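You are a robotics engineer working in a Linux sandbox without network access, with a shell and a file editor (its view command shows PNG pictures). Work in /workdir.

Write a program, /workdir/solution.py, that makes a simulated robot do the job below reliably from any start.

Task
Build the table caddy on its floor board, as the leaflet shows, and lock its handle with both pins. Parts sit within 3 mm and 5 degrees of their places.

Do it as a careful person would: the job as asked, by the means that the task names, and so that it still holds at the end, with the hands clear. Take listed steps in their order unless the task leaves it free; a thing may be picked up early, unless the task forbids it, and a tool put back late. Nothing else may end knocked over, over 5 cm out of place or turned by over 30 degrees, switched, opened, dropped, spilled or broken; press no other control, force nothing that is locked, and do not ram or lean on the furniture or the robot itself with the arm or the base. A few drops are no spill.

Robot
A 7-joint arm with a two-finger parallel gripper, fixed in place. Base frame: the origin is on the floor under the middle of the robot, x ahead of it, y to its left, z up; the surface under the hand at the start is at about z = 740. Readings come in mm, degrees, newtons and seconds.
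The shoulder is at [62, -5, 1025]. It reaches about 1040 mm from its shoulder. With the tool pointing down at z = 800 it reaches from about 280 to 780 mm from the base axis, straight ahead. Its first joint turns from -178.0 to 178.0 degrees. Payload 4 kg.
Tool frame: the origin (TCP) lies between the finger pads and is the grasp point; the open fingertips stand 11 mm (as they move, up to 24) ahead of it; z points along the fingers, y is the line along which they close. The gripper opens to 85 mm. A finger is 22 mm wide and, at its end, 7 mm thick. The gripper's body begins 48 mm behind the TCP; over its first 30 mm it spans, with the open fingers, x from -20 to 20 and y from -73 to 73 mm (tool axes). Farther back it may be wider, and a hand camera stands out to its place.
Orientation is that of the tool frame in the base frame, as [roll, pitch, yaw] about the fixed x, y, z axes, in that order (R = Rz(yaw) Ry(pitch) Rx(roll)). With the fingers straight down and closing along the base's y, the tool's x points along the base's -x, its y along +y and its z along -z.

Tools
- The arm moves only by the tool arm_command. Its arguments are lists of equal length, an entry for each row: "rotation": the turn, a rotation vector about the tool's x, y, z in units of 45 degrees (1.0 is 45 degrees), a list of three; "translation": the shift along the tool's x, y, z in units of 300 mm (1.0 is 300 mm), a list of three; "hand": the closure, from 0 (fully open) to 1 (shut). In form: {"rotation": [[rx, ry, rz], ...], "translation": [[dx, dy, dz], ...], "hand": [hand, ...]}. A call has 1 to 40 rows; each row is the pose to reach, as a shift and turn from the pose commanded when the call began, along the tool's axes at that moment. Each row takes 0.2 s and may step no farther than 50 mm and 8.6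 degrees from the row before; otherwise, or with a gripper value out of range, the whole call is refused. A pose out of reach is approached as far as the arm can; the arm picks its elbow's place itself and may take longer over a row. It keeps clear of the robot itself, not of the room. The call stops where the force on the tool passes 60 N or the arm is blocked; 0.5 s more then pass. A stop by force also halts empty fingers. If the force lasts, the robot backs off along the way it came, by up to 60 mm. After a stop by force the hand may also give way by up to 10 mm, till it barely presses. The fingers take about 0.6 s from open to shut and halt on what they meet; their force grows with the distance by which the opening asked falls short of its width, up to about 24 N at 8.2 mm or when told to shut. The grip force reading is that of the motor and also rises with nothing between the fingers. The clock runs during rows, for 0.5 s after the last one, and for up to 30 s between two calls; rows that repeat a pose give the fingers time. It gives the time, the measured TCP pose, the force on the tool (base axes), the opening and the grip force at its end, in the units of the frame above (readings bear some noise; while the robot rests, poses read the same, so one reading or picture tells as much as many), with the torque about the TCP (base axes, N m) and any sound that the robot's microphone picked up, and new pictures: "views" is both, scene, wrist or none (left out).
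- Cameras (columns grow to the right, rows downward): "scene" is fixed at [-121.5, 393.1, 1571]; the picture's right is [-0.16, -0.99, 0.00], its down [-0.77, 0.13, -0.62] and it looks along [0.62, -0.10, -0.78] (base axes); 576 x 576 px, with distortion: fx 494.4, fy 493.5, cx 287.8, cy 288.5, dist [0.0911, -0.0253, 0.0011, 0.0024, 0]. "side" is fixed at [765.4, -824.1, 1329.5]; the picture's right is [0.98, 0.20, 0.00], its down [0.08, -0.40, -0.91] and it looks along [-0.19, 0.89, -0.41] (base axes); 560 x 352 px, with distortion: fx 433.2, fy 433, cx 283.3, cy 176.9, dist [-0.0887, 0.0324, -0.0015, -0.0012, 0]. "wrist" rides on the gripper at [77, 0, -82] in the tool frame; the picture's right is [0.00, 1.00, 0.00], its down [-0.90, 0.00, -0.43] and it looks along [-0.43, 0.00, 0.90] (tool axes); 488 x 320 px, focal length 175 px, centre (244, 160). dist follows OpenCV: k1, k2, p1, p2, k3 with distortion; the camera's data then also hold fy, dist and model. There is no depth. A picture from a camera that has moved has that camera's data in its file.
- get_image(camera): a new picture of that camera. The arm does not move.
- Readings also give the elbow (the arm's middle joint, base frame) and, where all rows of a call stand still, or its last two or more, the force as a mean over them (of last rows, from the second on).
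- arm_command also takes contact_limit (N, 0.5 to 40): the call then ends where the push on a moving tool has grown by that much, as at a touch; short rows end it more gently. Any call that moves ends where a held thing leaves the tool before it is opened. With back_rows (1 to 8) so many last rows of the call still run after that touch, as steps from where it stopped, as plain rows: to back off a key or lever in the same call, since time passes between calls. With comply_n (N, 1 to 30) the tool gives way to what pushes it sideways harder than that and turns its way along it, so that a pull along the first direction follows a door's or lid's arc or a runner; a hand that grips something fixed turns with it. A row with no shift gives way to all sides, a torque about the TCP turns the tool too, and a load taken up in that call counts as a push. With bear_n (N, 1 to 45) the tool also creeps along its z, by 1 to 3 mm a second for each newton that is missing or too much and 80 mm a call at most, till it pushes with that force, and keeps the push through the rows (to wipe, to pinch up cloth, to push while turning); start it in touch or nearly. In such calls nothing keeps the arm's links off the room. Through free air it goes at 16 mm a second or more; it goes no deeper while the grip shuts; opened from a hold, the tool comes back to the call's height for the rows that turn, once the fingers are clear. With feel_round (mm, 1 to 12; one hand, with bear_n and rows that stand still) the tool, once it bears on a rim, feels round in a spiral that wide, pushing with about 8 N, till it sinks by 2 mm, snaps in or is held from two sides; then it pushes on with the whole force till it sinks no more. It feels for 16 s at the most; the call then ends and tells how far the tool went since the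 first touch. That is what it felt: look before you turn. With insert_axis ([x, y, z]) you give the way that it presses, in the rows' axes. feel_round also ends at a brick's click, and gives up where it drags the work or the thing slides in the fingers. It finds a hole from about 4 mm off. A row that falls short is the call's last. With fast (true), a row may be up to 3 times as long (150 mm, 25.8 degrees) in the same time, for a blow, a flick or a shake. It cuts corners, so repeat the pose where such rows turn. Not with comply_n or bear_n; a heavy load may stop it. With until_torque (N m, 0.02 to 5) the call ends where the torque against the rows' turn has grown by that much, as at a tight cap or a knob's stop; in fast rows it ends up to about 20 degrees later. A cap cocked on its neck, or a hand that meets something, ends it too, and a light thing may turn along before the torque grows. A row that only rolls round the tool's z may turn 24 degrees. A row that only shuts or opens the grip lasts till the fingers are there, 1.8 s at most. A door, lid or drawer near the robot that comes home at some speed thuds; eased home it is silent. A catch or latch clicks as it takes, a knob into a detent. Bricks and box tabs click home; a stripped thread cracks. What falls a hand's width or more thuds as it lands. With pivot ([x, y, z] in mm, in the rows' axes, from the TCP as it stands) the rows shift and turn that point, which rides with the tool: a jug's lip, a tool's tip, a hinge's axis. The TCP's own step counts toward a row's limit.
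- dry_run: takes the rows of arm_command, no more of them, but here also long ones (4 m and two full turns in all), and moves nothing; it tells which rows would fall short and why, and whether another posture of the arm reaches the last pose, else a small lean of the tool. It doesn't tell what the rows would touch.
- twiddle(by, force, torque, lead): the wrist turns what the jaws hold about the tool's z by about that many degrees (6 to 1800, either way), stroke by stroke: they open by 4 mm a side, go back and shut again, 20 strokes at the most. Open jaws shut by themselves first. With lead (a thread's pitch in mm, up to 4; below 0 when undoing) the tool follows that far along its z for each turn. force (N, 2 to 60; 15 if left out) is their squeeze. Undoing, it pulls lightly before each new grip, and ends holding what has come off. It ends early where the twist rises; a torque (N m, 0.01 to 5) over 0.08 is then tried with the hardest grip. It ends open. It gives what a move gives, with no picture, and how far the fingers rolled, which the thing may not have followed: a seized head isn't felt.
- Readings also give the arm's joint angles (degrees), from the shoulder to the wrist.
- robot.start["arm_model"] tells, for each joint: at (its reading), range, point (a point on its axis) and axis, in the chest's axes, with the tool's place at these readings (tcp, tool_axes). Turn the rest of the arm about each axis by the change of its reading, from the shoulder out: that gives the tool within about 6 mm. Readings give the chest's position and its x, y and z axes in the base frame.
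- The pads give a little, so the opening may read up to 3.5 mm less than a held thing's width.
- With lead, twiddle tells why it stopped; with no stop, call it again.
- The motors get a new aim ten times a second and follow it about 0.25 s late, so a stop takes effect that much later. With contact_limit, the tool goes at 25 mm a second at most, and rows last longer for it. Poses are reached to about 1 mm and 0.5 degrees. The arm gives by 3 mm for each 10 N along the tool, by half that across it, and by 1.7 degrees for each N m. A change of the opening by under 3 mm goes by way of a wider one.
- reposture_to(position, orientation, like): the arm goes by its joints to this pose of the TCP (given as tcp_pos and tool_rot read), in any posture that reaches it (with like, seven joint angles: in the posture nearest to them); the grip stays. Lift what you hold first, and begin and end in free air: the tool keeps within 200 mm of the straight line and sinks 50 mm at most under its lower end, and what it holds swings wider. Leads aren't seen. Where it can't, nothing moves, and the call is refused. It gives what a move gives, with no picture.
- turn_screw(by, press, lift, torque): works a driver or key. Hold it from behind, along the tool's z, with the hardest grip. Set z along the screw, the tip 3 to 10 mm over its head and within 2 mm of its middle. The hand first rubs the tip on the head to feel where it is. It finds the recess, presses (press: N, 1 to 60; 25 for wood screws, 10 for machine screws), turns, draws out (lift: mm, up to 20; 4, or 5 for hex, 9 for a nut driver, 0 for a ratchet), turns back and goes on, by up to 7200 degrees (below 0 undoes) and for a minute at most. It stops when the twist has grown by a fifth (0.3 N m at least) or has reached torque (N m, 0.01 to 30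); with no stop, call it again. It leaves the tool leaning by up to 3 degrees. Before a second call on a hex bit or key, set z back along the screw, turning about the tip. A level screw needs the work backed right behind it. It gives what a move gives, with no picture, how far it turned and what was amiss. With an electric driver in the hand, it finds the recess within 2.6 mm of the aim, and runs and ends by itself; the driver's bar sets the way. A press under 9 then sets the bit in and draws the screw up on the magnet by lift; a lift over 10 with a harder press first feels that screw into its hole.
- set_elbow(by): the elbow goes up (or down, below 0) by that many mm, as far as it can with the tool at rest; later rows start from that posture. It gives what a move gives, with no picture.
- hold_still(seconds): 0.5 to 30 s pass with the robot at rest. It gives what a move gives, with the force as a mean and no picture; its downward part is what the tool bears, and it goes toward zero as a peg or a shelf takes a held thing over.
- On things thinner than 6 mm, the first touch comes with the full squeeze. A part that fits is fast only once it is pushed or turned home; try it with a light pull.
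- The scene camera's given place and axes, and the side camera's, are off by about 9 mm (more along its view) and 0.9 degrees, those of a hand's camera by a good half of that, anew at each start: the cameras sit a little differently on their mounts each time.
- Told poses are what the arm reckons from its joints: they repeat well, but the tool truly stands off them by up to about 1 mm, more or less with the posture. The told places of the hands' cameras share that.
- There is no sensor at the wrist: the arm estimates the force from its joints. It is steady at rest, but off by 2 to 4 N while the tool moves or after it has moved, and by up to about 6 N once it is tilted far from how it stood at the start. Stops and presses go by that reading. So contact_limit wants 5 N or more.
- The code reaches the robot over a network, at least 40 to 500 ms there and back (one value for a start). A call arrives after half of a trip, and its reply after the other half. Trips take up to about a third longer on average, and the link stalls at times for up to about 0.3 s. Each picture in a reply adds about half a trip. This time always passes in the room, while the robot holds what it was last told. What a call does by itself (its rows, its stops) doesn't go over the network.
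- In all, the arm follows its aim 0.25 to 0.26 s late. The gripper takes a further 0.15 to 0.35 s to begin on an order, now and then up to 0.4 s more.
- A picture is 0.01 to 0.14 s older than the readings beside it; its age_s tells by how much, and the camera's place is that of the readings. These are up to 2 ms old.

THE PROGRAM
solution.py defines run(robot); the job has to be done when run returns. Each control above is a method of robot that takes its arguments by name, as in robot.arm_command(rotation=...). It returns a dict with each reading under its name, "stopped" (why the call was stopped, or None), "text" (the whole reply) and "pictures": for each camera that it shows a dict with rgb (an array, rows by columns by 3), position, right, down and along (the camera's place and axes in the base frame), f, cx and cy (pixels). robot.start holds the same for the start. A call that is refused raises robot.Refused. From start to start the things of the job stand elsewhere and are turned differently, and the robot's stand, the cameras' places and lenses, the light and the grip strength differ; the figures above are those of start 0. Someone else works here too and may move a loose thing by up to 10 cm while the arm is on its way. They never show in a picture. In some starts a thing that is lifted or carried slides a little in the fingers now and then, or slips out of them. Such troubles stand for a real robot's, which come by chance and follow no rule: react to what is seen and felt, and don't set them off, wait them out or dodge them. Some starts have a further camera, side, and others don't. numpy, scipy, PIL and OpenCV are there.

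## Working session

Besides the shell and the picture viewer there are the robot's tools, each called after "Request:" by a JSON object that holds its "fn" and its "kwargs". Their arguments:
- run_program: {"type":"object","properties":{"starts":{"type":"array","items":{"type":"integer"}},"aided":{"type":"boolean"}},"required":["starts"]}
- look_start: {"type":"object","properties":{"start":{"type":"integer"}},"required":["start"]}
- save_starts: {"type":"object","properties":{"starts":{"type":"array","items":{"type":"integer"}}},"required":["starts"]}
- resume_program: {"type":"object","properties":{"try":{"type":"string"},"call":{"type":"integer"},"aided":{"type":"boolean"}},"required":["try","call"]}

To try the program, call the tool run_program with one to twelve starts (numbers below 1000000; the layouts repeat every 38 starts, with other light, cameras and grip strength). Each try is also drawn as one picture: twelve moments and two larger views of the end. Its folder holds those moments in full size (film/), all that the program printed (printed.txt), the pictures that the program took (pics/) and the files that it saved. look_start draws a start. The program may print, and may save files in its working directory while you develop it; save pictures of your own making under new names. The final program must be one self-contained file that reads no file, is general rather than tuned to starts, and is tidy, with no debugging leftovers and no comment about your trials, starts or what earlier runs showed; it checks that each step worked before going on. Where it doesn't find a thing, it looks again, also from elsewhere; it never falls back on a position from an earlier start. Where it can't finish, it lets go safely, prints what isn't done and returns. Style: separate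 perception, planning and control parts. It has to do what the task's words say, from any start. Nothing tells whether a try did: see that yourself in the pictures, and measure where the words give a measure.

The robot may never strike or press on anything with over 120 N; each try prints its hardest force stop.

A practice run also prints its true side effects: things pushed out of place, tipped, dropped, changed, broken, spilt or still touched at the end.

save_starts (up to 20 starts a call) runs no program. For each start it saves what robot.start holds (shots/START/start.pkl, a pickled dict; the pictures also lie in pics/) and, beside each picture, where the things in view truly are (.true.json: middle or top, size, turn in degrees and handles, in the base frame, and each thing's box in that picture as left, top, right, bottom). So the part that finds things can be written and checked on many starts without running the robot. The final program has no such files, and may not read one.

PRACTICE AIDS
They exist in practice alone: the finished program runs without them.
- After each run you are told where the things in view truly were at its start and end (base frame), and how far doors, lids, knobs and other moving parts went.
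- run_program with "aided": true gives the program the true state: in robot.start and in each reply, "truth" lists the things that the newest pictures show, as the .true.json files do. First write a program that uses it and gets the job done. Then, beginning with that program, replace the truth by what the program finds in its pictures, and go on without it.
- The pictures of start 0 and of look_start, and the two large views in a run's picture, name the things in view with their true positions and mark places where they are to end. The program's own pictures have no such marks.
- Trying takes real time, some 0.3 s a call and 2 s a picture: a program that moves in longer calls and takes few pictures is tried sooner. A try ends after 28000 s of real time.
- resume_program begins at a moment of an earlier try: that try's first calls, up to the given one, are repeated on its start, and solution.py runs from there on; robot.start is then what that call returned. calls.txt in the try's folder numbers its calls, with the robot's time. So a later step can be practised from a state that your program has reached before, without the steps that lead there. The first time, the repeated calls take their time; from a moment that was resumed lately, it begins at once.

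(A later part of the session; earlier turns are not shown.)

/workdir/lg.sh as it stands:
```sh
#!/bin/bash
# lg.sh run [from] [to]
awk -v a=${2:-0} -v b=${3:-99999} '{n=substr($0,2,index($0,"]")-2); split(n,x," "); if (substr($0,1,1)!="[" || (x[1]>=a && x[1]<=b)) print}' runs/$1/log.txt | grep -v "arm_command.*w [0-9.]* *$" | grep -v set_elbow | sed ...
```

Request:
{"fn": "run_program", "kwargs": {"starts": [616,617,618,619,620,621,622,623,624,625,642,680]}}

```text
start 616: the program ran to its end; ended at 721 s after 482 calls; force stops 0; side effects: none; picture: runs/044_start616/film.png
truly, at the start (base frame, mm): caddy floor middle [371.0, 345.0, 748.0], turned 73.0 degrees; end board middle [208.0, 650.0, 845.0], turned 50.0 degrees; side rail middle [649.0, 147.0, 767.0], turned 41.0 degrees; end board middle [258.0, 609.0, 845.0], turned 50.0 degrees; side rail middle [687.0, 103.0, 767.0], turned 41.0 degrees; short divider middle [149.0, 531.0, 767.0], turned -40.0 degrees; handle bar middle [529.0, 153.0, 757.0], turned -157.0 degrees; locking pin middle [242.0, 487.0, 779.0], turned -40.0 degrees; locking pin middle [293.0, 548.0, 779.0], turned -40.0 degrees; parts board middle [639.0, 158.0, 750.0], turned -49.0 degrees
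truly, at the end (base frame, mm): caddy floor middle [369.0, 346.0, 748.0], turned 73.0 degrees; end board middle [341.0, 255.0, 834.0], turned -17.0 degrees; side rail middle [329.0, 358.0, 798.0], turned 73.0 degrees; end board middle [397.0, 437.0, 834.0], turned -17.0 degrees; side rail middle [410.0, 334.0, 798.0], turned 73.0 degrees; short divider middle [369.0, 346.0, 798.0], turned -17.0 degrees; handle bar middle [369.0, 347.0, 901.0], turned -107.0 degrees; locking pin middle [400.0, 448.0, 913.0], turned -107.0 degrees; locking pin middle [338.0, 246.0, 913.0], turned -107.0 degrees; caddy leaflet middle [631.0, 550.0, 873.0], turned -48.0 degrees; parts board middle [226.0, 577.0, 757.0], turned -40.0 degrees; parts board middle [639.0, 158.0, 750.0], turned -49.0 degrees
The caddy is built and its handle is locked with both pins.
troubles: 0 [] t 720.7

start 617: the program ran to its end; ended at 597 s after 392 calls; force stops 0; side effects: none; picture: runs/044_start617/film.png
truly, at the start (base frame, mm): caddy floor middle [433.0, 339.0, 748.0], turned 89.0 degrees; end board middle [212.0, 612.0, 845.0], turned 47.0 degrees; side rail middle [630.0, 100.0, 767.0], turned 42.0 degrees; end board middle [259.0, 568.0, 845.0], turned 47.0 degrees; side rail middle [668.0, 57.0, 767.0], turned 42.0 degrees; short divider middle [145.0, 497.0, 767.0], turned -43.0 degrees; handle bar middle [546.0, 164.0, 757.0], turned -153.0 degrees; locking pin middle [235.0, 447.0, 779.0], turned -43.0 degrees; locking pin middle [289.0, 505.0, 779.0], turned -43.0 degrees; parts board middle [225.0, 538.0, 757.0], turned -43.0 degrees
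truly, at the end (base frame, mm): caddy floor middle [434.0, 341.0, 748.0], turned 89.0 degrees; end board middle [433.0, 247.0, 834.0], turned -1.0 degrees; side rail middle [392.0, 342.0, 798.0], turned -91.0 degrees; end board middle [436.0, 437.0, 834.0], turned -1.0 degrees; side rail middle [476.0, 341.0, 798.0], turned -91.0 degrees; short divider middle [434.0, 342.0, 798.0], turned -1.0 degrees; handle bar middle [434.0, 341.0, 901.0], turned -91.0 degrees; locking pin middle [435.0, 446.0, 913.0], turned 89.0 degrees; locking pin middle [433.0, 235.0, 913.0], turned -91.0 degrees; caddy leaflet middle [632.0, 532.0, 873.0], turned -42.0 degrees; parts board middle [225.0, 538.0, 757.0], turned -43.0 degrees; parts board middle [620.0, 112.0, 750.0], turned -48.0 degrees
The caddy is built and its handle is locked with both pins.
troubles: 0 [] t 596.4

start 618: the program ran to its end; ended at 738 s after 414 calls; force stops 0; side effects: none; picture: runs/044_start618/film.png
truly, at the start (base frame, mm): caddy floor middle [314.0, 431.0, 748.0], turned 27.0 degrees; end board middle [135.0, 651.0, 845.0], turned 43.0 degrees; side rail middle [510.0, 161.0, 767.0], turned 33.0 degrees; end board middle [179.0, 603.0, 845.0], turned 43.0 degrees; side rail middle [542.0, 113.0, 767.0], turned 33.0 degrees; short divider middle [60.0, 541.0, 767.0], turned -47.0 degrees; handle bar middle [481.0, 282.0, 757.0], turned -161.0 degrees; locking pin middle [146.0, 484.0, 779.0], turned -47.0 degrees; locking pin middle [205.0, 539.0, 779.0], turned -47.0 degrees; parts board middle [143.0, 577.0, 757.0], turned -47.0 degrees
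truly, at the end (base frame, mm): caddy floor middle [314.0, 431.0, 748.0], turned 27.0 degrees; end board middle [399.0, 474.0, 834.0], turned -63.0 degrees; side rail middle [333.0, 394.0, 798.0], turned 27.0 degrees; end board middle [230.0, 387.0, 834.0], turned 117.0 degrees; side rail middle [295.0, 468.0, 798.0], turned -153.0 degrees; short divider middle [314.0, 431.0, 798.0], turned 117.0 degrees; handle bar middle [314.0, 431.0, 901.0], turned -153.0 degrees; locking pin middle [220.0, 383.0, 913.0], turned 27.0 degrees; locking pin middle [408.0, 479.0, 913.0], turned 27.0 degrees; caddy leaflet middle [566.0, 558.0, 873.0], turned -47.0 degrees; parts board middle [142.0, 576.0, 757.0], turned -48.0 degrees; parts board middle [502.0, 174.0, 750.0], turned -57.0 degrees
The caddy is built and its handle is locked with both pins.
troubles: 0 [] t 736.5

start 619: the program ran to its end; ended at 1028 s after 590 calls; force stops 0; side effects: none; picture: runs/044_start619/film.png
truly, at the start (base frame, mm): caddy floor middle [406.0, 357.0, 748.0], turned -99.0 degrees; end board middle [255.0, 709.0, 845.0], turned 31.0 degrees; side rail middle [679.0, 192.0, 767.0], turned 45.0 degrees; end board middle [289.0, 653.0, 845.0], turned 31.0 degrees; side rail middle [720.0, 151.0, 767.0], turned 45.0 degrees; short divider middle [160.0, 616.0, 767.0], turned -59.0 degrees; handle bar middle [603.0, 272.0, 757.0], turned -126.0 degrees; locking pin middle [233.0, 543.0, 779.0], turned -59.0 degrees; locking pin middle [301.0, 585.0, 779.0], turned -59.0 degrees; parts board middle [248.0, 634.0, 757.0], turned -59.0 degrees
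truly, at the end (base frame, mm): caddy floor middle [406.0, 359.0, 748.0], turned -98.0 degrees; end board middle [420.0, 453.0, 834.0], turned -8.0 degrees; side rail middle [448.0, 353.0, 798.0], turned -98.0 degrees; end board middle [392.0, 265.0, 834.0], turned 172.0 degrees; side rail middle [364.0, 365.0, 798.0], turned -98.0 degrees; short divider middle [406.0, 359.0, 798.0], turned 172.0 degrees; handle bar middle [406.0, 359.0, 901.0], turned 82.0 degrees; locking pin middle [390.0, 255.0, 913.0], turned 82.0 degrees; locking pin middle [421.0, 464.0, 913.0], turned 81.0 degrees; caddy leaflet middle [648.0, 620.0, 873.0], turned -45.0 degrees; parts board middle [667.0, 204.0, 750.0], turned -46.0 degrees; parts board middle [251.0, 636.0, 757.0], turned -58.0 degrees
The caddy is built and its handle is locked with both pins.
troubles: 3 ['338:pin 2 is not where it was', '406:pin 2 has slid too far in the finger', '537:pin 2 is not where it was'] t 1027.2

start 620: the program ran to its end; ended at 948 s after 562 calls; force stops 0; side effects: none; picture: runs/044_start620/film.png
truly, at the start (base frame, mm): caddy floor middle [394.0, 233.0, 748.0], turned 116.0 degrees; end board middle [266.0, 593.0, 845.0], turned 45.0 degrees; side rail middle [669.0, 106.0, 767.0], turned 42.0 degrees; end board middle [312.0, 546.0, 845.0], turned 45.0 degrees; side rail middle [707.0, 63.0, 767.0], turned 42.0 degrees; short divider middle [194.0, 480.0, 767.0], turned -45.0 degrees; handle bar middle [617.0, 264.0, 755.0], turned 104.0 degrees; locking pin middle [282.0, 426.0, 779.0], turned -45.0 degrees; locking pin middle [339.0, 483.0, 779.0], turned -45.0 degrees; caddy leaflet middle [659.0, 509.0, 873.0], turned -43.0 degrees; parts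 board middle [276.0, 518.0, 757.0], turned -45.0 degrees; parts board middle [659.0, 118.0, 750.0], turned -48.0 degrees
truly, at the end (base frame, mm): caddy floor middle [415.0, 183.0, 748.0], turned 117.0 degrees; end board middle [372.0, 267.0, 834.0], turned 27.0 degrees; side rail middle [453.0, 202.0, 798.0], turned 117.0 degrees; end board middle [459.0, 98.0, 834.0], turned 27.0 degrees; side rail middle [378.0, 163.0, 798.0], turned -63.0 degrees; short divider middle [415.0, 183.0, 798.0], turned -153.0 degrees; handle bar middle [416.0, 182.0, 901.0], turned 117.0 degrees; locking pin middle [368.0, 276.0, 913.0], turned 118.0 degrees; locking pin middle [465.0, 89.0, 913.0], turned -63.0 degrees; parts board middle [671.0, 107.0, 750.0], turned -44.0 degrees
The caddy is built and its handle is locked with both pins.
troubles: 1 ['336:handle bar does not go into its hole'] t 946.8

start 621: the program ran to its end; ended at 679 s after 437 calls; force stops 0; side effects: none; picture: runs/044_start621/film.png
truly, at the start (base frame, mm): caddy floor middle [249.0, 382.0, 748.0], turned -154.0 degrees; end board middle [84.0, 711.0, 845.0], turned 48.0 degrees; side rail middle [492.0, 186.0, 767.0], turned 43.0 degrees; end board middle [132.0, 667.0, 845.0], turned 48.0 degrees; side rail middle [532.0, 144.0, 767.0], turned 43.0 degrees; short divider middle [18.0, 595.0, 767.0], turned -42.0 degrees; handle bar middle [359.0, 284.0, 748.0], turned 42.0 degrees; locking pin middle [109.0, 546.0, 779.0], turned -42.0 degrees; locking pin middle [163.0, 605.0, 779.0], turned -42.0 degrees; parts board middle [98.0, 637.0, 757.0], turned -42.0 degrees; caddy leaflet middle [516.0, 561.0, 873.0], turned -45.0 degrees
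truly, at the end (base frame, mm): caddy floor middle [249.0, 382.0, 748.0], turned -154.0 degrees; end board middle [163.0, 341.0, 834.0], turned 116.0 degrees; side rail middle [230.0, 420.0, 798.0], turned 26.0 degrees; end board middle [334.0, 423.0, 834.0], turned 116.0 degrees; side rail middle [267.0, 344.0, 798.0], turned -154.0 degrees; short divider middle [248.0, 382.0, 798.0], turned -64.0 degrees; handle bar middle [249.0, 382.0, 901.0], turned -154.0 degrees; locking pin middle [154.0, 337.0, 913.0], turned -155.0 degrees; locking pin middle [344.0, 428.0, 913.0], turned 25.0 degrees; caddy leaflet middle [516.0, 561.0, 873.0], turned -45.0 degrees; parts board middle [98.0, 637.0, 757.0], turned -42.0 degrees; parts board middle [482.0, 197.0, 750.0], turned -47.0 degrees
The caddy is built and its handle is locked with both pins.
troubles: 0 [] t 678.4

start 622: the program ran to its end; ended at 792 s after 428 calls; force stops 0; side effects: none; picture: runs/044_start622/film.png
truly, at the start (base frame, mm): caddy floor middle [379.0, 406.0, 748.0], turned 16.0 degrees; end board middle [137.0, 661.0, 845.0], turned 42.0 degrees; side rail middle [572.0, 169.0, 767.0], turned 44.0 degrees; end board middle [181.0, 613.0, 845.0], turned 42.0 degrees; side rail middle [612.0, 127.0, 767.0], turned 44.0 degrees; short divider middle [61.0, 551.0, 767.0], turned -48.0 degrees; handle bar middle [496.0, 212.0, 757.0], turned 50.0 degrees; locking pin middle [147.0, 494.0, 779.0], turned -48.0 degrees; locking pin middle [206.0, 548.0, 779.0], turned -48.0 degrees; parts board middle [144.0, 586.0, 757.0], turned -48.0 degrees
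truly, at the end (base frame, mm): caddy floor middle [380.0, 405.0, 748.0], turned 16.0 degrees; end board middle [288.0, 379.0, 834.0], turned 106.0 degrees; side rail middle [368.0, 445.0, 798.0], turned -164.0 degrees; end board middle [471.0, 431.0, 834.0], turned -74.0 degrees; side rail middle [391.0, 365.0, 798.0], turned -164.0 degrees; short divider middle [379.0, 405.0, 798.0], turned -74.0 degrees; handle bar middle [381.0, 405.0, 901.0], turned 16.0 degrees; locking pin middle [482.0, 434.0, 913.0], turned 16.0 degrees; locking pin middle [279.0, 376.0, 913.0], turned -164.0 degrees; caddy leaflet middle [572.0, 629.0, 873.0], turned -44.0 degrees; parts board middle [561.0, 180.0, 750.0], turned -46.0 degrees; parts board middle [144.0, 586.0, 757.0], turned -48.0 degrees
The caddy is built and its handle is locked with both pins.
troubles: 1 ['191:divider is not where it was'] t 790.6

start 623: the program ran to its end; ended at 664 s after 387 calls; force stops 0; side effects: none; picture: runs/044_start623/film.png
truly, at the start (base frame, mm): caddy floor middle [498.0, 484.0, 748.0], turned 38.0 degrees; end board middle [220.0, 752.0, 845.0], turned 29.0 degrees; side rail middle [638.0, 281.0, 767.0], turned 39.0 degrees; end board middle [251.0, 695.0, 845.0], turned 29.0 degrees; side rail middle [675.0, 236.0, 767.0], turned 39.0 degrees; short divider middle [120.0, 664.0, 767.0], turned -61.0 degrees; handle bar middle [554.0, 308.0, 757.0], turned -164.0 degrees; locking pin middle [190.0, 588.0, 779.0], turned -61.0 degrees; locking pin middle [260.0, 626.0, 779.0], turned -61.0 degrees; parts board middle [628.0, 292.0, 750.0], turned -51.0 degrees
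truly, at the end (base frame, mm): caddy floor middle [498.0, 485.0, 748.0], turned 38.0 degrees; end board middle [423.0, 427.0, 834.0], turned -52.0 degrees; side rail middle [472.0, 518.0, 798.0], turned 38.0 degrees; end board middle [573.0, 543.0, 834.0], turned -52.0 degrees; side rail middle [523.0, 452.0, 798.0], turned 38.0 degrees; short divider middle [498.0, 485.0, 798.0], turned -52.0 degrees; handle bar middle [498.0, 485.0, 901.0], turned -142.0 degrees; locking pin middle [414.0, 421.0, 913.0], turned -142.0 degrees; locking pin middle [581.0, 550.0, 913.0], turned -142.0 degrees; caddy leaflet middle [639.0, 689.0, 873.0], turned -44.0 degrees; parts board middle [628.0, 293.0, 750.0], turned -50.0 degrees
The caddy is built and its handle is locked with both pins.
troubles: 1 ['335:pin 2 is not where it was'] t 662.4

start 624: the program ran to its end; ended at 608 s after 419 calls; force stops 0; side effects: none; picture: runs/044_start624/film.png
truly, at the start (base frame, mm): caddy floor middle [381.0, 508.0, 748.0], turned -111.0 degrees; end board middle [198.0, 804.0, 845.0], turned 42.0 degrees; side rail middle [618.0, 348.0, 767.0], turned 41.0 degrees; end board middle [241.0, 755.0, 845.0], turned 42.0 degrees; side rail middle [656.0, 305.0, 767.0], turned 41.0 degrees; short divider middle [121.0, 695.0, 767.0], turned -48.0 degrees; handle bar middle [533.0, 377.0, 757.0], turned -129.0 degrees; locking pin middle [206.0, 637.0, 779.0], turned -48.0 degrees; locking pin middle [266.0, 690.0, 779.0], turned -48.0 degrees; parts board middle [608.0, 360.0, 750.0], turned -49.0 degrees
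truly, at the end (base frame, mm): caddy floor middle [382.0, 508.0, 748.0], turned -111.0 degrees; end board middle [415.0, 596.0, 834.0], turned -21.0 degrees; side rail middle [421.0, 493.0, 798.0], turned 69.0 degrees; end board middle [348.0, 419.0, 834.0], turned -21.0 degrees; side rail middle [343.0, 523.0, 798.0], turned 69.0 degrees; short divider middle [382.0, 507.0, 798.0], turned 159.0 degrees; handle bar middle [381.0, 507.0, 901.0], turned -111.0 degrees; locking pin middle [344.0, 408.0, 913.0], turned -111.0 degrees; locking pin middle [419.0, 606.0, 913.0], turned -111.0 degrees; parts board middle [608.0, 360.0, 750.0], turned -49.0 degrees; parts board middle [204.0, 729.0, 757.0], turned -48.0 degrees; caddy leaflet middle [563.0, 824.0, 873.0], turned -48.0 degrees
The caddy is built and its handle is locked with both pins.
troubles: 0 [] t 607.4

start 625: the program ran to its end; ended at 727 s after 432 calls; force stops 0; side effects: none; picture: runs/044_start625/film.png
truly, at the start (base frame, mm): caddy floor middle [498.0, 384.0, 748.0], turned 68.0 degrees; end board middle [258.0, 694.0, 845.0], turned 35.0 degrees; side rail middle [633.0, 167.0, 767.0], turned 48.0 degrees; end board middle [295.0, 640.0, 845.0], turned 35.0 degrees; side rail middle [676.0, 128.0, 767.0], turned 48.0 degrees; short divider middle [168.0, 595.0, 767.0], turned -55.0 degrees; handle bar middle [361.0, 279.0, 748.0], turned -52.0 degrees; locking pin middle [245.0, 527.0, 779.0], turned -55.0 degrees; locking pin middle [311.0, 573.0, 779.0], turned -55.0 degrees; parts board middle [255.0, 619.0, 757.0], turned -55.0 degrees
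truly, at the end (base frame, mm): caddy floor middle [499.0, 385.0, 748.0], turned 68.0 degrees; end board middle [535.0, 473.0, 834.0], turned -22.0 degrees; side rail middle [460.0, 401.0, 798.0], turned 68.0 degrees; end board middle [463.0, 297.0, 834.0], turned -22.0 degrees; side rail middle [538.0, 369.0, 798.0], turned 68.0 degrees; short divider middle [499.0, 385.0, 798.0], turned -22.0 degrees; handle bar middle [499.0, 384.0, 901.0], turned 68.0 degrees; locking pin middle [459.0, 286.0, 913.0], turned -112.0 degrees; locking pin middle [538.0, 483.0, 913.0], turned -112.0 degrees; caddy leaflet middle [671.0, 595.0, 873.0], turned -46.0 degrees; parts board middle [621.0, 177.0, 750.0], turned -42.0 degrees; parts board middle [255.0, 619.0, 757.0], turned -55.0 degrees
The caddy is built and its handle is locked with both pins.
troubles: 1 ['217:handle bar is not where it was'] t 725.9

start 642: the program ran to its end; ended at 582 s after 379 calls; force stops 0; side effects: none; picture: runs/044_start642/film.png
truly, at the start (base frame, mm): caddy floor middle [440.0, 415.0, 748.0], turned 53.0 degrees; end board middle [200.0, 684.0, 845.0], turned 61.0 degrees; side rail middle [588.0, 227.0, 767.0], turned 31.0 degrees; end board middle [257.0, 653.0, 845.0], turned 61.0 degrees; side rail middle [618.0, 177.0, 767.0], turned 31.0 degrees; short divider middle [165.0, 555.0, 767.0], turned -29.0 degrees; handle bar middle [780.0, 113.0, 748.0], turned -156.0 degrees; locking pin middle [264.0, 529.0, 779.0], turned -29.0 degrees; locking pin middle [303.0, 600.0, 779.0], turned -29.0 degrees; parts board middle [232.0, 616.0, 757.0], turned -29.0 degrees
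truly, at the end (base frame, mm): caddy floor middle [440.0, 414.0, 748.0], turned 53.0 degrees; end board middle [497.0, 490.0, 834.0], turned -37.0 degrees; side rail middle [473.0, 389.0, 798.0], turned 53.0 degrees; end board middle [383.0, 338.0, 834.0], turned 143.0 degrees; side rail middle [406.0, 440.0, 798.0], turned 53.0 degrees; short divider middle [440.0, 414.0, 798.0], turned 143.0 degrees; handle bar middle [440.0, 414.0, 901.0], turned -127.0 degrees; locking pin middle [503.0, 498.0, 913.0], turned -127.0 degrees; locking pin middle [377.0, 330.0, 913.0], turned -127.0 degrees; caddy leaflet middle [661.0, 594.0, 873.0], turned -46.0 degrees; parts board middle [580.0, 240.0, 750.0], turned -59.0 degrees; parts board middle [231.0, 614.0, 757.0], turned -29.0 degrees
The caddy is built and its handle is locked with both pins.
troubles: 0 [] t 581.2

start 680: the program ran to its end; ended at 687 s after 382 calls; force stops 0; side effects: none; picture: runs/044_start680/film.png
truly, at the start (base frame, mm): caddy floor middle [440.0, 415.0, 748.0], turned 53.0 degrees; end board middle [200.0, 684.0, 845.0], turned 61.0 degrees; side rail middle [588.0, 227.0, 767.0], turned 31.0 degrees; end board middle [257.0, 653.0, 845.0], turned 61.0 degrees; side rail middle [618.0, 177.0, 767.0], turned 31.0 degrees; short divider middle [165.0, 555.0, 767.0], turned -29.0 degrees; handle bar middle [780.0, 113.0, 748.0], turned -156.0 degrees; locking pin middle [264.0, 529.0, 779.0], turned -29.0 degrees; locking pin middle [303.0, 600.0, 779.0], turned -29.0 degrees; parts board middle [232.0, 616.0, 757.0], turned -29.0 degrees
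truly, at the end (base frame, mm): caddy floor middle [440.0, 415.0, 748.0], turned 53.0 degrees; end board middle [497.0, 490.0, 834.0], turned -37.0 degrees; side rail middle [406.0, 440.0, 798.0], turned 53.0 degrees; end board middle [382.0, 339.0, 834.0], turned 143.0 degrees; side rail middle [473.0, 389.0, 798.0], turned 53.0 degrees; short divider middle [440.0, 415.0, 798.0], turned -37.0 degrees; handle bar middle [440.0, 415.0, 901.0], turned -127.0 degrees; locking pin middle [504.0, 499.0, 913.0], turned 53.0 degrees; locking pin middle [376.0, 331.0, 913.0], turned -127.0 degrees; caddy leaflet middle [661.0, 594.0, 873.0], turned -46.0 degrees; parts board middle [580.0, 240.0, 750.0], turned -59.0 degrees; parts board middle [232.0, 616.0, 757.0], turned -29.0 degrees
The caddy is built and its handle is locked with both pins.
troubles: 0 [] t 685.2
```

```bash
cd /workdir && ls && wc -l src/*.py && ./lg.sh 044_start620 250 420
```

```text
build.py
dev.py
drops.py
e1.py
e10.py
e11.py
e12.py
e13.py
e14.py
e15.py
e16.py
e17.py
e18.py
e19.py
e2.py
e20.py
e21.py
e22.py
e23.py
e24.py
e25.py
e26.py
e27.py
e3.py
e4.py
e5.py
e6.py
e7.py
e8.py
e9.py
ed.py
lg.sh
mkclose.py
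mkprobe.py
mkresume.py
o1.txt
o2.txt
pc.py
pics
pv.py
rect.py
rp.py
runs
sheet.py
shots
sim.py
simdrop.py
solution.py
solution_clean_v11.py
src
src_v1
src_v10
src_v11
src_v12
src_v2
src_v3
src_v4
src_v5
src_v6
src_v7
src_v8
src_v9
start0
summ.py
t1.py
t10.py
t10b.py
t11.py
t12.py
t13.py
t14.py
t15.py
t16.py
t17.py
t18.py
t19.py
t2.py
t20.py
t21.py
t22.py
t23.py
t24.py
t25.py
t26.py
t27.py
t28.py
t29.py
t3.py
t30.py
t31.py
t32.py
t33.py
t34.py
t35.py
t36.py
t37.py
t38.py
t39.py
t4.py
t40.py
t41.py
t42.py
t43.py
t44.py
t45.py
t46.py
t47.py
t48.py
t49.py
t5.py
t50.py
t51.py
t52.py
t53.py
t54.py
t55.py
t56.py
t57.py
t58.py
t59.py
t6.py
t60.py
t61.py
t62.py
t63.py
t64.py
t65.py
t66.py
t67.py
t68.py
t7.py
t70.py
t71.py
t72.py
t73.py
t74.py
t75.py
t8.py
t9.py
tl.py
v
x_collect.py
x_debug.py
x_drop.py
x_drop2.py
x_fault.py
x_force.py
x_hole.py
x_probe.py
x_resume.py
x_rim.py
x_slide.py
x_stop.py
x_survey.py
x_up.py
   413 src/a_models.py
   269 src/b_fit.py
   247 src/c_find.py
   478 src/d_scene.py
   570 src/e_plan.py
   505 src/f_control.py
   264 src/g_job.py
  2746 total
[251 467] follow_up floor board True moved [-8.36 0.73 0.03 -0.02 0.09 0.07] wr0.00/0 sc0.95/138 
[251 467] DRAG 8.4 lean [np.float64(-2.9), np.float64(-3.0)] bar [217.36 -1.63 144.3 ]
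[255 472] hold handle bar True 0.0 slid [-1.01 0.41 0.13 -0.03 1.79 -0.04] wr0.89/56 sc0.85/52 
[255 472] follow_up floor board True moved [0.86 -1.27 0.27 -0.03 -0.05 0.02] wr0.00/0 sc0.95/146 
[259 477] hold handle bar True 0.0 slid [-0.7 0.34 -0.1 -0.03 1.9 -0.04] wr0.86/57 sc0.98/47 
[259 477] follow_up floor board True moved [-0.17 -0.18 -0.18 -0.01 0. -0. ] wr0.00/0 sc0.96/145 
[267 492] follow_up floor board True moved [-8.82 1.25 0.11 0.03 0.03 0.34] wr0.00/0 sc0.99/134 
[267 492] DRAG 8.9 lean [np.float64(-3.3), np.float64(-3.4)] bar [217.4 -0.04 145.37]
[271 497] hold handle bar True 9.9 slid [-0.77 0.33 -0.56 -0.01 1.01 -0.03] wr0.90/59 sc0.91/54 
[271 497] follow_up floor board True moved [-0.39 0.81 -1.07 -0.01 0.02 0.06] wr0.00/0 sc0.96/140 
[275 502] hold handle bar True 0.0 slid [-0.43 0.52 -0.74 -0.02 1.45 0.02] wr0.91/57 sc0.92/50 
[275 502] follow_up floor board True moved [-0.62 -0.26 -0.94 -0.01 0.02 -0.01] wr0.00/0 sc0.97/139 
[279 507] hold handle bar True 0.0 slid [-1.1 0.49 -0.67 -0.01 1.22 -0.03] wr0.91/58 sc0.94/48 
[279 507] follow_up floor board True moved [2.34 0.03 1.56 0. -0.05 0.01] wr0.00/0 sc0.97/141 
[283 512] hold handle bar True 9.9 slid [-1.04 0.52 -0.17 -0.04 1.98 0.06] wr0.88/57 sc0.94/48 
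[283 512] follow_up floor board True moved [0.35 -0.7 0.38 -0.01 -0.01 -0.02] wr0.00/0 sc0.97/141 
[287 517] hold handle bar True 0.0 slid [-0.96 0.37 0.06 -0.02 1.99 0.02] wr0.91/57 sc0.93/50 
[287 517] follow_up floor board True moved [-0.59 0.08 0.33 -0. -0.01 0. ] wr0.00/0 sc0.97/141 
[291 522] hold handle bar True 0.0 slid [-0.83 0.34 0.28 -0.05 1.91 0.01] wr0.88/57 sc0.92/48 
[291 522] follow_up floor board True moved [0.45 -0.3 -0.27 -0.01 0.01 -0.01] wr0.00/0 sc0.97/141 
[299 537] follow_up floor board True moved [-7.93 1.53 -0.09 0.01 0.08 -0.04] wr0.00/0 sc0.99/141 
[299 537] DRAG 8.1 lean [np.float64(-3.2), np.float64(-3.2)] bar [217. -2.76 146.14]
[303 542] hold handle bar True 9.9 slid [-0.61 0.49 -0.71 -0.02 0.8 -0.07] wr0.88/59 sc0.93/54 
[303 542] follow_up floor board True moved [-0.76 -0.21 -0.78 -0.01 -0.05 0.03] wr0.00/0 sc0.98/141 
[307 547] hold handle bar True 9.9 slid [-1.17 0.35 0.06 -0.06 2.06 0.01] wr0.91/55 sc0.95/52 
[307 547] follow_up floor board True moved [1.51 -0.48 1.01 -0.01 -0.04 -0.02] wr0.00/0 sc0.98/141 
[311 551] hold handle bar True 0.0 slid [-1.05 0.3 0.25 -0.03 2.06 0.03] wr0.93/57 sc0.89/51 
[311 551] follow_up floor board True moved [0.27 -0.55 0.41 -0.01 -0.01 -0. ] wr0.00/0 sc0.98/141 
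[315 556] hold handle bar True 0.0 slid [-0.82 0.61 -0.05 -0.03 1.53 -0.03] wr0.94/54 sc0.96/49 
[315 556] follow_up floor board True moved [-3.13 0.62 -2.33 -0.01 0.07 0.03] wr0.00/0 sc0.98/140 
[319 561] hold handle bar True 0.0 slid [-0.76 0.46 0.06 -0.03 1.69 -0.04] wr0.98/56 sc0.96/48 
[319 561] follow_up floor board True moved [2.96 -0.42 1.48 0. -0.06 -0.03] wr0.00/0 sc0.98/141 
[323 566] hold handle bar True 0.0 slid [-0.88 0.65 0.07 -0.04 1.69 -0.02] wr0.93/59 sc0.94/48 
[323 566] follow_up floor board True moved [-2.69 0.2 -1.68 0. 0.06 0.02] wr0.00/0 sc0.98/140 
[327 571] hold handle bar True 0.0 slid [-1.12 0.47 -0.03 -0.02 1.67 -0.03] wr0.93/59 sc0.98/48 
[327 571] follow_up floor board True moved [2.78 -0.31 1.66 -0.01 -0.06 -0.02] wr0.00/0 sc0.98/141 
[335 585] follow_up floor board True moved [-7.89 1.02 -0.19 0.04 0.02 0.33] wr0.00/0 sc0.98/134 
[335 585] DRAG 8.0 lean [np.float64(-3.2), np.float64(-3.3)] bar [216.4 -0.19 146.83]
[336 589] TROUBLE the handle bar does not go into its hole
[341 595] hold handle bar True 9.9 slid [-0.56 0.44 -0.7 0.08 0.55 -0.04] sc0.97/89 wr0.93/59 si0.96/28 
[341 595] follow_up floor board True moved [0.01 1.61 -0.59 0.06 -0.01 0.07] sc0.99/140 wr0.98/43 si0.93/45 
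[341 595] follow_up end kit True moved [-0.66 -0.66 -0.11 0.03 -0.01 0.07] sc0.97/116 wr0.90/12 si0.87/63 
[342 603] ENTER [92. 0. 145. 0. 0. 180.] w16 tip[-56. 0. -7.] tilt1
[345 604] hold handle bar True 0.0 slid [-0.71 0.49 -0.45 -0.02 1.47 0.04] wr0.89/58 sc0.92/51 
[345 604] follow_up floor board True moved [-1.3 -0.89 -1.29 -0.06 0.03 -0.02] wr0.00/0 sc0.98/140 
[349 609] hold handle bar True 0.0 slid [-0.73 0.35 -0.99 -0.02 0.18 -0.05] wr0.89/57 sc0.96/49 
[349 609] follow_up floor board True moved [2.13 0.42 1.36 -0.01 -0.05 0.01] wr0.00/0 sc0.98/140 
[353 613] hold handle bar True 9.9 slid [-1.09 0.62 0.05 -0.05 2.27 0.03] wr0.93/57 sc0.89/49 
[353 613] follow_up floor board True moved [0.03 -0.88 0.35 -0.01 0. -0.02] wr0.00/0 sc0.98/141 
[357 618] hold handle bar True 0.0 slid [-1.11 0.12 0.47 -0.02 2.1 -0.02] wr0.88/57 sc0.92/51 
[357 618] follow_up floor board True moved [0.59 -0.24 0.14 -0. -0.01 -0.01] wr0.00/0 sc0.98/142 
[361 624] hold handle bar True 0.0 slid [-1.09 0.36 0.13 -0.01 2.01 0.02] wr0.91/57 sc0.97/48 
[361 624] follow_up floor board True moved [-0.25 -0.13 -0.08 0. -0. 0.01] wr0.00/0 sc0.98/141 
[369 638] follow_up floor board True moved [-7.56 1.55 -0.02 0.04 0.04 0.07] wr0.00/0 sc0.99/135 
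[369 638] DRAG 7.7 lean [np.float64(-3.1), np.float64(-3.2)] bar [216.77 -2.43 146.43]
[373 643] hold handle bar True 9.9 slid [-0.59 0.31 -0.41 0. 0.65 -0.02] wr0.88/59 sc0.93/54 
[373 643] follow_up floor board True moved [-0.49 -0.91 -0.6 -0.01 -0.03 0.07] wr0.00/0 sc0.98/140 
[377 648] hold handle bar True 0.0 slid [-0.96 0.4 -0.87 -0.02 0.27 -0.11] wr0.93/57 sc0.98/53 
[377 648] follow_up floor board True moved [0.34 0.93 0.87 0.01 -0.04 0. ] wr0.00/0 sc0.96/142 
[381 653] hold handle bar True 0.0 slid [-0.59 0.38 -0.86 -0.02 0.21 -0.07] wr0.95/57 sc1.00/49 
[381 653] follow_up floor board True moved [0.56 -0.79 0.03 -0. 0. -0.01] wr0.00/0 sc0.97/141 
[389 668] follow_up floor board True moved [-0.92 -0.25 0. 0. 0.03 0.06] wr0.00/0 sc0.97/141 
[389 668] DRAG 1.0 lean [np.float64(-0.0), np.float64(0.1)] bar [209.43 0.59 146.49]
[394 675] follow_up floor board True moved [-0.15 0.58 -0. 0.04 0. -0.11] wr0.00/0 sc0.98/142 
[394 675] DRAG 0.6 lean [np.float64(-1.8), np.float64(-2.0)] bar [185.36 -0.39 149.23]
[398 680] follow_up floor board True moved [-0.29 0.68 -0. 0.01 -0.06 0.02] wr1.00/1 sc0.98/143 
[398 680] DRAG 0.7 lean [np.float64(0.0), np.float64(-1.0)] bar [161.51 -0.81 147.97]
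[402 685] follow_up floor board True moved [0.5 -0.2 -0. -0.02 0.04 0.05] wr1.00/16 sc0.97/144 
[402 685] DRAG 0.5 lean [np.float64(-1.2), np.float64(-1.8)] bar [136.74 -0.36 147.41]
[406 691] follow_up floor board True moved [-0.25 -0.2 0. -0.01 -0.01 -0.05] wr1.00/19 sc0.98/140 
[406 691] DRAG 0.3 lean [np.float64(0.0), np.float64(0.1)] bar [112.96 0.32 145.71]
[410 696] follow_up floor board True moved [0.07 0.03 -0. 0. 0.03 0.04] wr0.93/20 sc0.97/139 
[410 696] DRAG 0.1 lean [np.float64(-0.0), np.float64(0.1)] bar [92.19 0.33 145.26]
[416 704] follow_up handle bar True moved [0.36 -0.01 -0.4 -0.5 0.5 0.19] barx 91.8 wr1.00/86 sc0.96/86 
[416 704] TAKE handle bar w16 tip[38. 0. -10.] tilt1
```

```bash
cd /workdir && cat src/g_job.py
```

```text
# ======================================================================================
# The job
# ======================================================================================

STEPS = {END_BOARD: "end board", RAIL: "side rail", DIVIDER: "divider", BAR: "handle bar", PIN: "locking pin"}
BALANCED_X = SLOT_X - 3     # the middle of a bar that is balanced in one end board
MOST_SETBACKS = 50
MOST_MOVES = 100


class Job(Worker):
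    """The leaflet's steps, in their order."""

    def __init__(self, robot):
        super().__init__(robot)
        self.first_views = [self.view(name, picture) for name, picture in robot.start["pictures"].items()]
        self.centrings = 0

    # ---- finding things

    def survey(self):
        """Finds everything on the table and corrects the cameras' places."""
        scene, arm = self.scene, self.arm
        camera = next(view for view in self.first_views if view.name == "scene").pose
        spot = apply(camera, Z * (TABLE_Z - camera[2, 3]) / camera[2, 2])
        spot = scene.floor_guesses(self.first_views, spot, 450)[0][:3, 3]
        arm.glide(shifted(arm.pose, (LOOKOUT_Z - arm.pose[2, 3]) * Z), step=30)
        if self.contorted():
            self.straighten_arm()
        side = np.sign(arm.joints[6])
        for scale in (1.0, 1.0, 0.85, 1.15):
            views = []
            for swing, roll, inward in ((0, 150, 0.9), (-8, 70, 1), (8, -70, 1)):
                with contextlib.suppress(Trouble):
                    beside = apply(flat(0, 0, 0, swing * side), spot) * inward * scale
                    views += self.look_from_above(beside, roll * side)
            if len(views) > len(scene.mounts):
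                if scene.align_cameras(views, spot) and np.linalg.norm(scene.floor.middle() - spot) < 130:
                    break
                spot = scene.floor.middle()
            side = -side
        else:
            raise GiveUp("the floor board is nowhere to be seen")
        for body in (scene.kits["end kit"], scene.leaflet, scene.kits["rail kit"], scene.bar):
            if not scene.find(body, views, scene.floor.middle(), 520):
                body.put(scene.floor.pose)
                self.seek(body, views)
            scene.calibrate(views)
        for roll in (-140, -50, 45, 140):
            with contextlib.suppress(Trouble):
                self.travel(self.lookout(scene.floor.middle(), 900, roll * side))
                views += self.look(["wrist"])
        scene.calibrate(views)

    # ---- what is done and what is not

    def sitter(self, shape, parent, local):
        """The part that sits in a seat, if any."""
        for part in self.scene.parts.values():
            if part.shape is shape and part.parent is parent:
                gaps = [gap(part.local @ twin, local) for twin in shape.twins]
                if any(distance < 3 and angle < 5 for distance, angle in gaps):
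                    return part
        return None

    def open_seats(self, shape):
        return [seat for seat in self.scene.seats(shape) if not self.sitter(shape, *seat)]

    def spare(self, shape):
        seated = [self.sitter(shape, *seat) for seat in self.scene.seats(shape)]
        return [part for part in self.scene.parts.values() if part.shape is shape and part not in seated]

    def undone(self):
        return [shape for shape in STEPS if self.open_seats(shape)]

    def off_centre(self, limit, most_tries):
        """Whether the handle bar is to be centred once more."""
        return abs(self.scene.bar.local[0, 3]) > limit and self.centrings < most_tries

    # ---- the steps

    def fetch(self, parts, goals):
        """Gets one of the parts into the hand, a loose one first. Returns the station that it is to be brought to."""
        choices = [[self.held]] if self.held else [[part for part in parts if (part.parent is None) is loose]
                                                   for loose in (True, False)]
        for choice in filter(None, choices):
            move = self.planner.next_move(choice, goals, self.grasp if self.held else None)
            if move:
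                if not self.held:
                    self.take(*move[:2])
                return move[2]
        for part in choices[0] if not self.held else []:
            touch, station = self.planner.way_to_drag(part)
            if touch:
                self.drag(part, touch, station)
                raise Moved(part)
        raise Stuck(f"no way to bring the {(self.held or parts[0]).name} to its place")

    def fit_part(self, shape):
        """Puts an end board, a slat or a pin in from above. A pin leans away from the end board till it is past it."""
        goals = [[Station(local, parent, depth=SEAT_DEPTH[shape], lean=Y * 5 * np.sign(local[0, 3]) * (shape is PIN))]
                 for parent, local in self.open_seats(shape)]
        self.put(self.fetch(self.spare(shape), goals))

    def start_handle(self):
        """Pushes the bar through one end board till it is balanced there."""
        floor, bar = self.scene.floor, self.scene.bar
        entries = [Station(flat(-side * BALANCED_X, 0, HOLE_Z), floor, side * X, depth=134) for side in (1, -1)]
        station = self.fetch([bar], [entries])
        if station.parent is not floor:
            return self.put(station)
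        self.hover(station)
        self.enter_hole(station)
        self.slide(station)
        self.let_go(station)

    def push_handle(self):
        """Takes the bar that hangs in an end board and pushes it on: through the other one, or just to the middle."""
        floor, bar = self.scene.floor, self.scene.bar
        offset, begin = bar.local[0, 3], Station(bar.local, floor)
        target = np.sign(offset) * BALANCED_X if abs(offset) > BALANCED_X + 15 else 0.0
        level = min((flat(target, 0, HOLE_Z) @ twin for twin in BAR.twins), key=lambda seat: gap(seat, bar.local)[1])
        home = Station(level, floor, -np.sign(offset) * X, depth=36, run=abs(offset - target))
        grasp = self.planner.cheapest(bar, *self.planner.taking(bar), [home])[1]
        if grasp is None:
            raise Stuck("no way to push the handle bar through")
        self.take(bar, grasp)
        self.measure_hold(home, self.look())
        if not target and abs(offset) > 55:
            self.slide(Station(shifted(level, -45 * home.local_way), floor, home.local_way))
        if not target and abs(offset) > 25:
            try:
                self.enter_hole(home)
            except Trouble:
                if self.held:       # back to where it is balanced
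                    self.ease_to(self.carrying(begin.pose))
                    self.let_go(begin)
                raise
        self.centrings += abs(offset) <= 25
        self.slide(home)
        if not target:
            self.rock(home, 9.0 if len(self.scene.family(bar)) == 1 else 2.5)
        self.let_go(home)
        if not target:
            views = self.look_from_above(floor.middle(), 80 * np.sign(self.arm.joints[6]))
            self.check_on(bar, views, bar_shifted=True)

    def next_step(self):
        """Does the next move that the leaflet asks for. Returns False if there is none."""
        bar, undone = self.scene.bar, self.undone()
        if not undone:
            return False
        if bar.parent is self.scene.floor and bar.local[2, 2] < 0:      # the face that lies on top takes the pins
            bar.put(bar.pose @ pose(rotation=turn(X * 180)), bar.parent)
        if self.held and self.held.shape is not undone[0]:
            self.set_down()
        elif undone[0] is PIN and len(self.open_seats(PIN)) == 2 and not self.held and self.off_centre(1.3, 2):
            self.push_handle()
        elif undone[0] is not BAR:
            self.fit_part(undone[0])
        elif bar.parent is self.scene.floor:
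            self.push_handle()
        else:
            self.start_handle()
        return True

    def centre_handle(self):
        """Sets the pinned bar right if the pins have drawn it aside. Returns whether it was touched."""
        if self.off_centre(1.6, 4):
            with contextlib.suppress(Stuck):
                self.push_handle()
                return True
        return False

    def inspect(self):
        """Checks each part of the caddy from above, with the hand well clear."""
        floor, side = self.scene.floor, np.sign(self.arm.joints[6])
        views = self.look_from_above(floor.middle(), 80 * side) + self.look_from_above(floor.middle(), -80 * side)
        for part in self.scene.parts.values():
            if not self.scene.confirmed(views, [part]) or part.shape is END_BOARD:
                self.check_on(part, views, bar_shifted=True)

    def recover(self, trouble):
        """Finds again whatever has moved or is lost; after other trouble, checks on everything."""
        scene = self.scene
        if self.held is scene.bar and len(scene.bearings()):
            self.leave_threaded()
        lost = [body for body in (scene.floor, *scene.parts.values()) if body not in scene.things()]
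        if isinstance(trouble, Moved):
            lost += [trouble.body] * (trouble.body not in lost)
        elif self.held and (isinstance(trouble, Stuck) or self.grasp.rough
                            or isinstance(trouble, Slipped) and self.held.shape is PIN):
            return self.get_rid_of_part()
        elif not lost:
            views = self.look_from_above(scene.floor.middle(), 60 * np.sign(self.arm.joints[6]))
            if self.held:
                if not scene.follow_hold(self.held, views).seen:
                    return self.get_rid_of_part()
                self.grasp = Grasp(self.held.shape, inverse(self.held.anchor), self.grasp.width)
            roots = {part.lineage()[-1] for part in scene.parts.values()} - {scene.hand} | {scene.floor}
            lost = [root for root in scene.things() if root in roots
                    and (not scene.follow_up(root, views, bar_shifted=True)
                         or isinstance(trouble, Stuck) and root in scene.parts.values())]
        for body in lost:
            before = body.pose
            self.seek(body)
            if isinstance(trouble, Moved) and body is trouble.body and gap(before, body.pose)[0] < 3:
                self.planner.failures.append(self.aim)      # it has not moved, so the fault lies with that pose

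    def build(self):
        trouble, setbacks = None, 0
        for _ in range(MOST_MOVES):
            try:
                if trouble:
                    self.recover(trouble)
                    trouble = None
                if not self.next_step():
                    self.inspect()
                    if not self.undone() and not self.centre_handle():
                        return
            except Trouble as setback:
                trouble, setbacks = setback, setbacks + setback.weight
                if isinstance(setback, Stuck):
                    self.planner.failures.clear()
                elif not isinstance(setback, Moved):
                    self.planner.failures.append(self.aim)
                if setbacks > MOST_SETBACKS:
                    break
        raise GiveUp(str(trouble or "the parts do not stay in their places"))

    def set_down(self):
        """Puts the held part into a holder or onto the table."""
        rest = self.planner.cheapest(self.held, [self.grasp], np.zeros(1), self.planner.rests(self.held))[2]
        if rest is None:
            raise Stuck(f"no place to set the {self.held.name} down")
        self.put(rest)

    def get_rid_of_part(self):
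        """Lays the held part down as it hangs in the fingers."""
        places = self.planner.open_places(self.held, [self.held.pose[:3, :3]])
        station = self.planner.cheapest(self.held, [self.grasp], np.zeros(1), places)[2]
        spot, ground = self.planner.free_spots(self.held, 1)[0]
        self.lay_down(station or Station(resting_pose(self.held.shape, self.held.pose[:3, :3], ground + 20, spot)))

    def stand_down(self):
        """Puts down whatever is held and takes the hand away."""
        for way in (self.set_down, self.get_rid_of_part):
            with contextlib.suppress(Trouble):
                if self.held:
                    way()
        with contextlib.suppress(Trouble):
            self.travel(self.lookout(self.arm.pose[:3, 3], LOOKOUT_Z, 0))


def run(robot):
    job = Job(robot)
    try:
        job.survey()
        job.build()
        print("The caddy is built and its handle is locked with both pins.")
    except Exception as reason:     # whatever it is, the robot must not be left holding a part
        job.stand_down()
        missing = [f"{len(job.open_seats(shape))} x {STEPS[shape]}" for shape in job.undone()]
        print(f"Stopped: {reason}. Not done: {', '.join(missing + ['the final check'])}.")
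```

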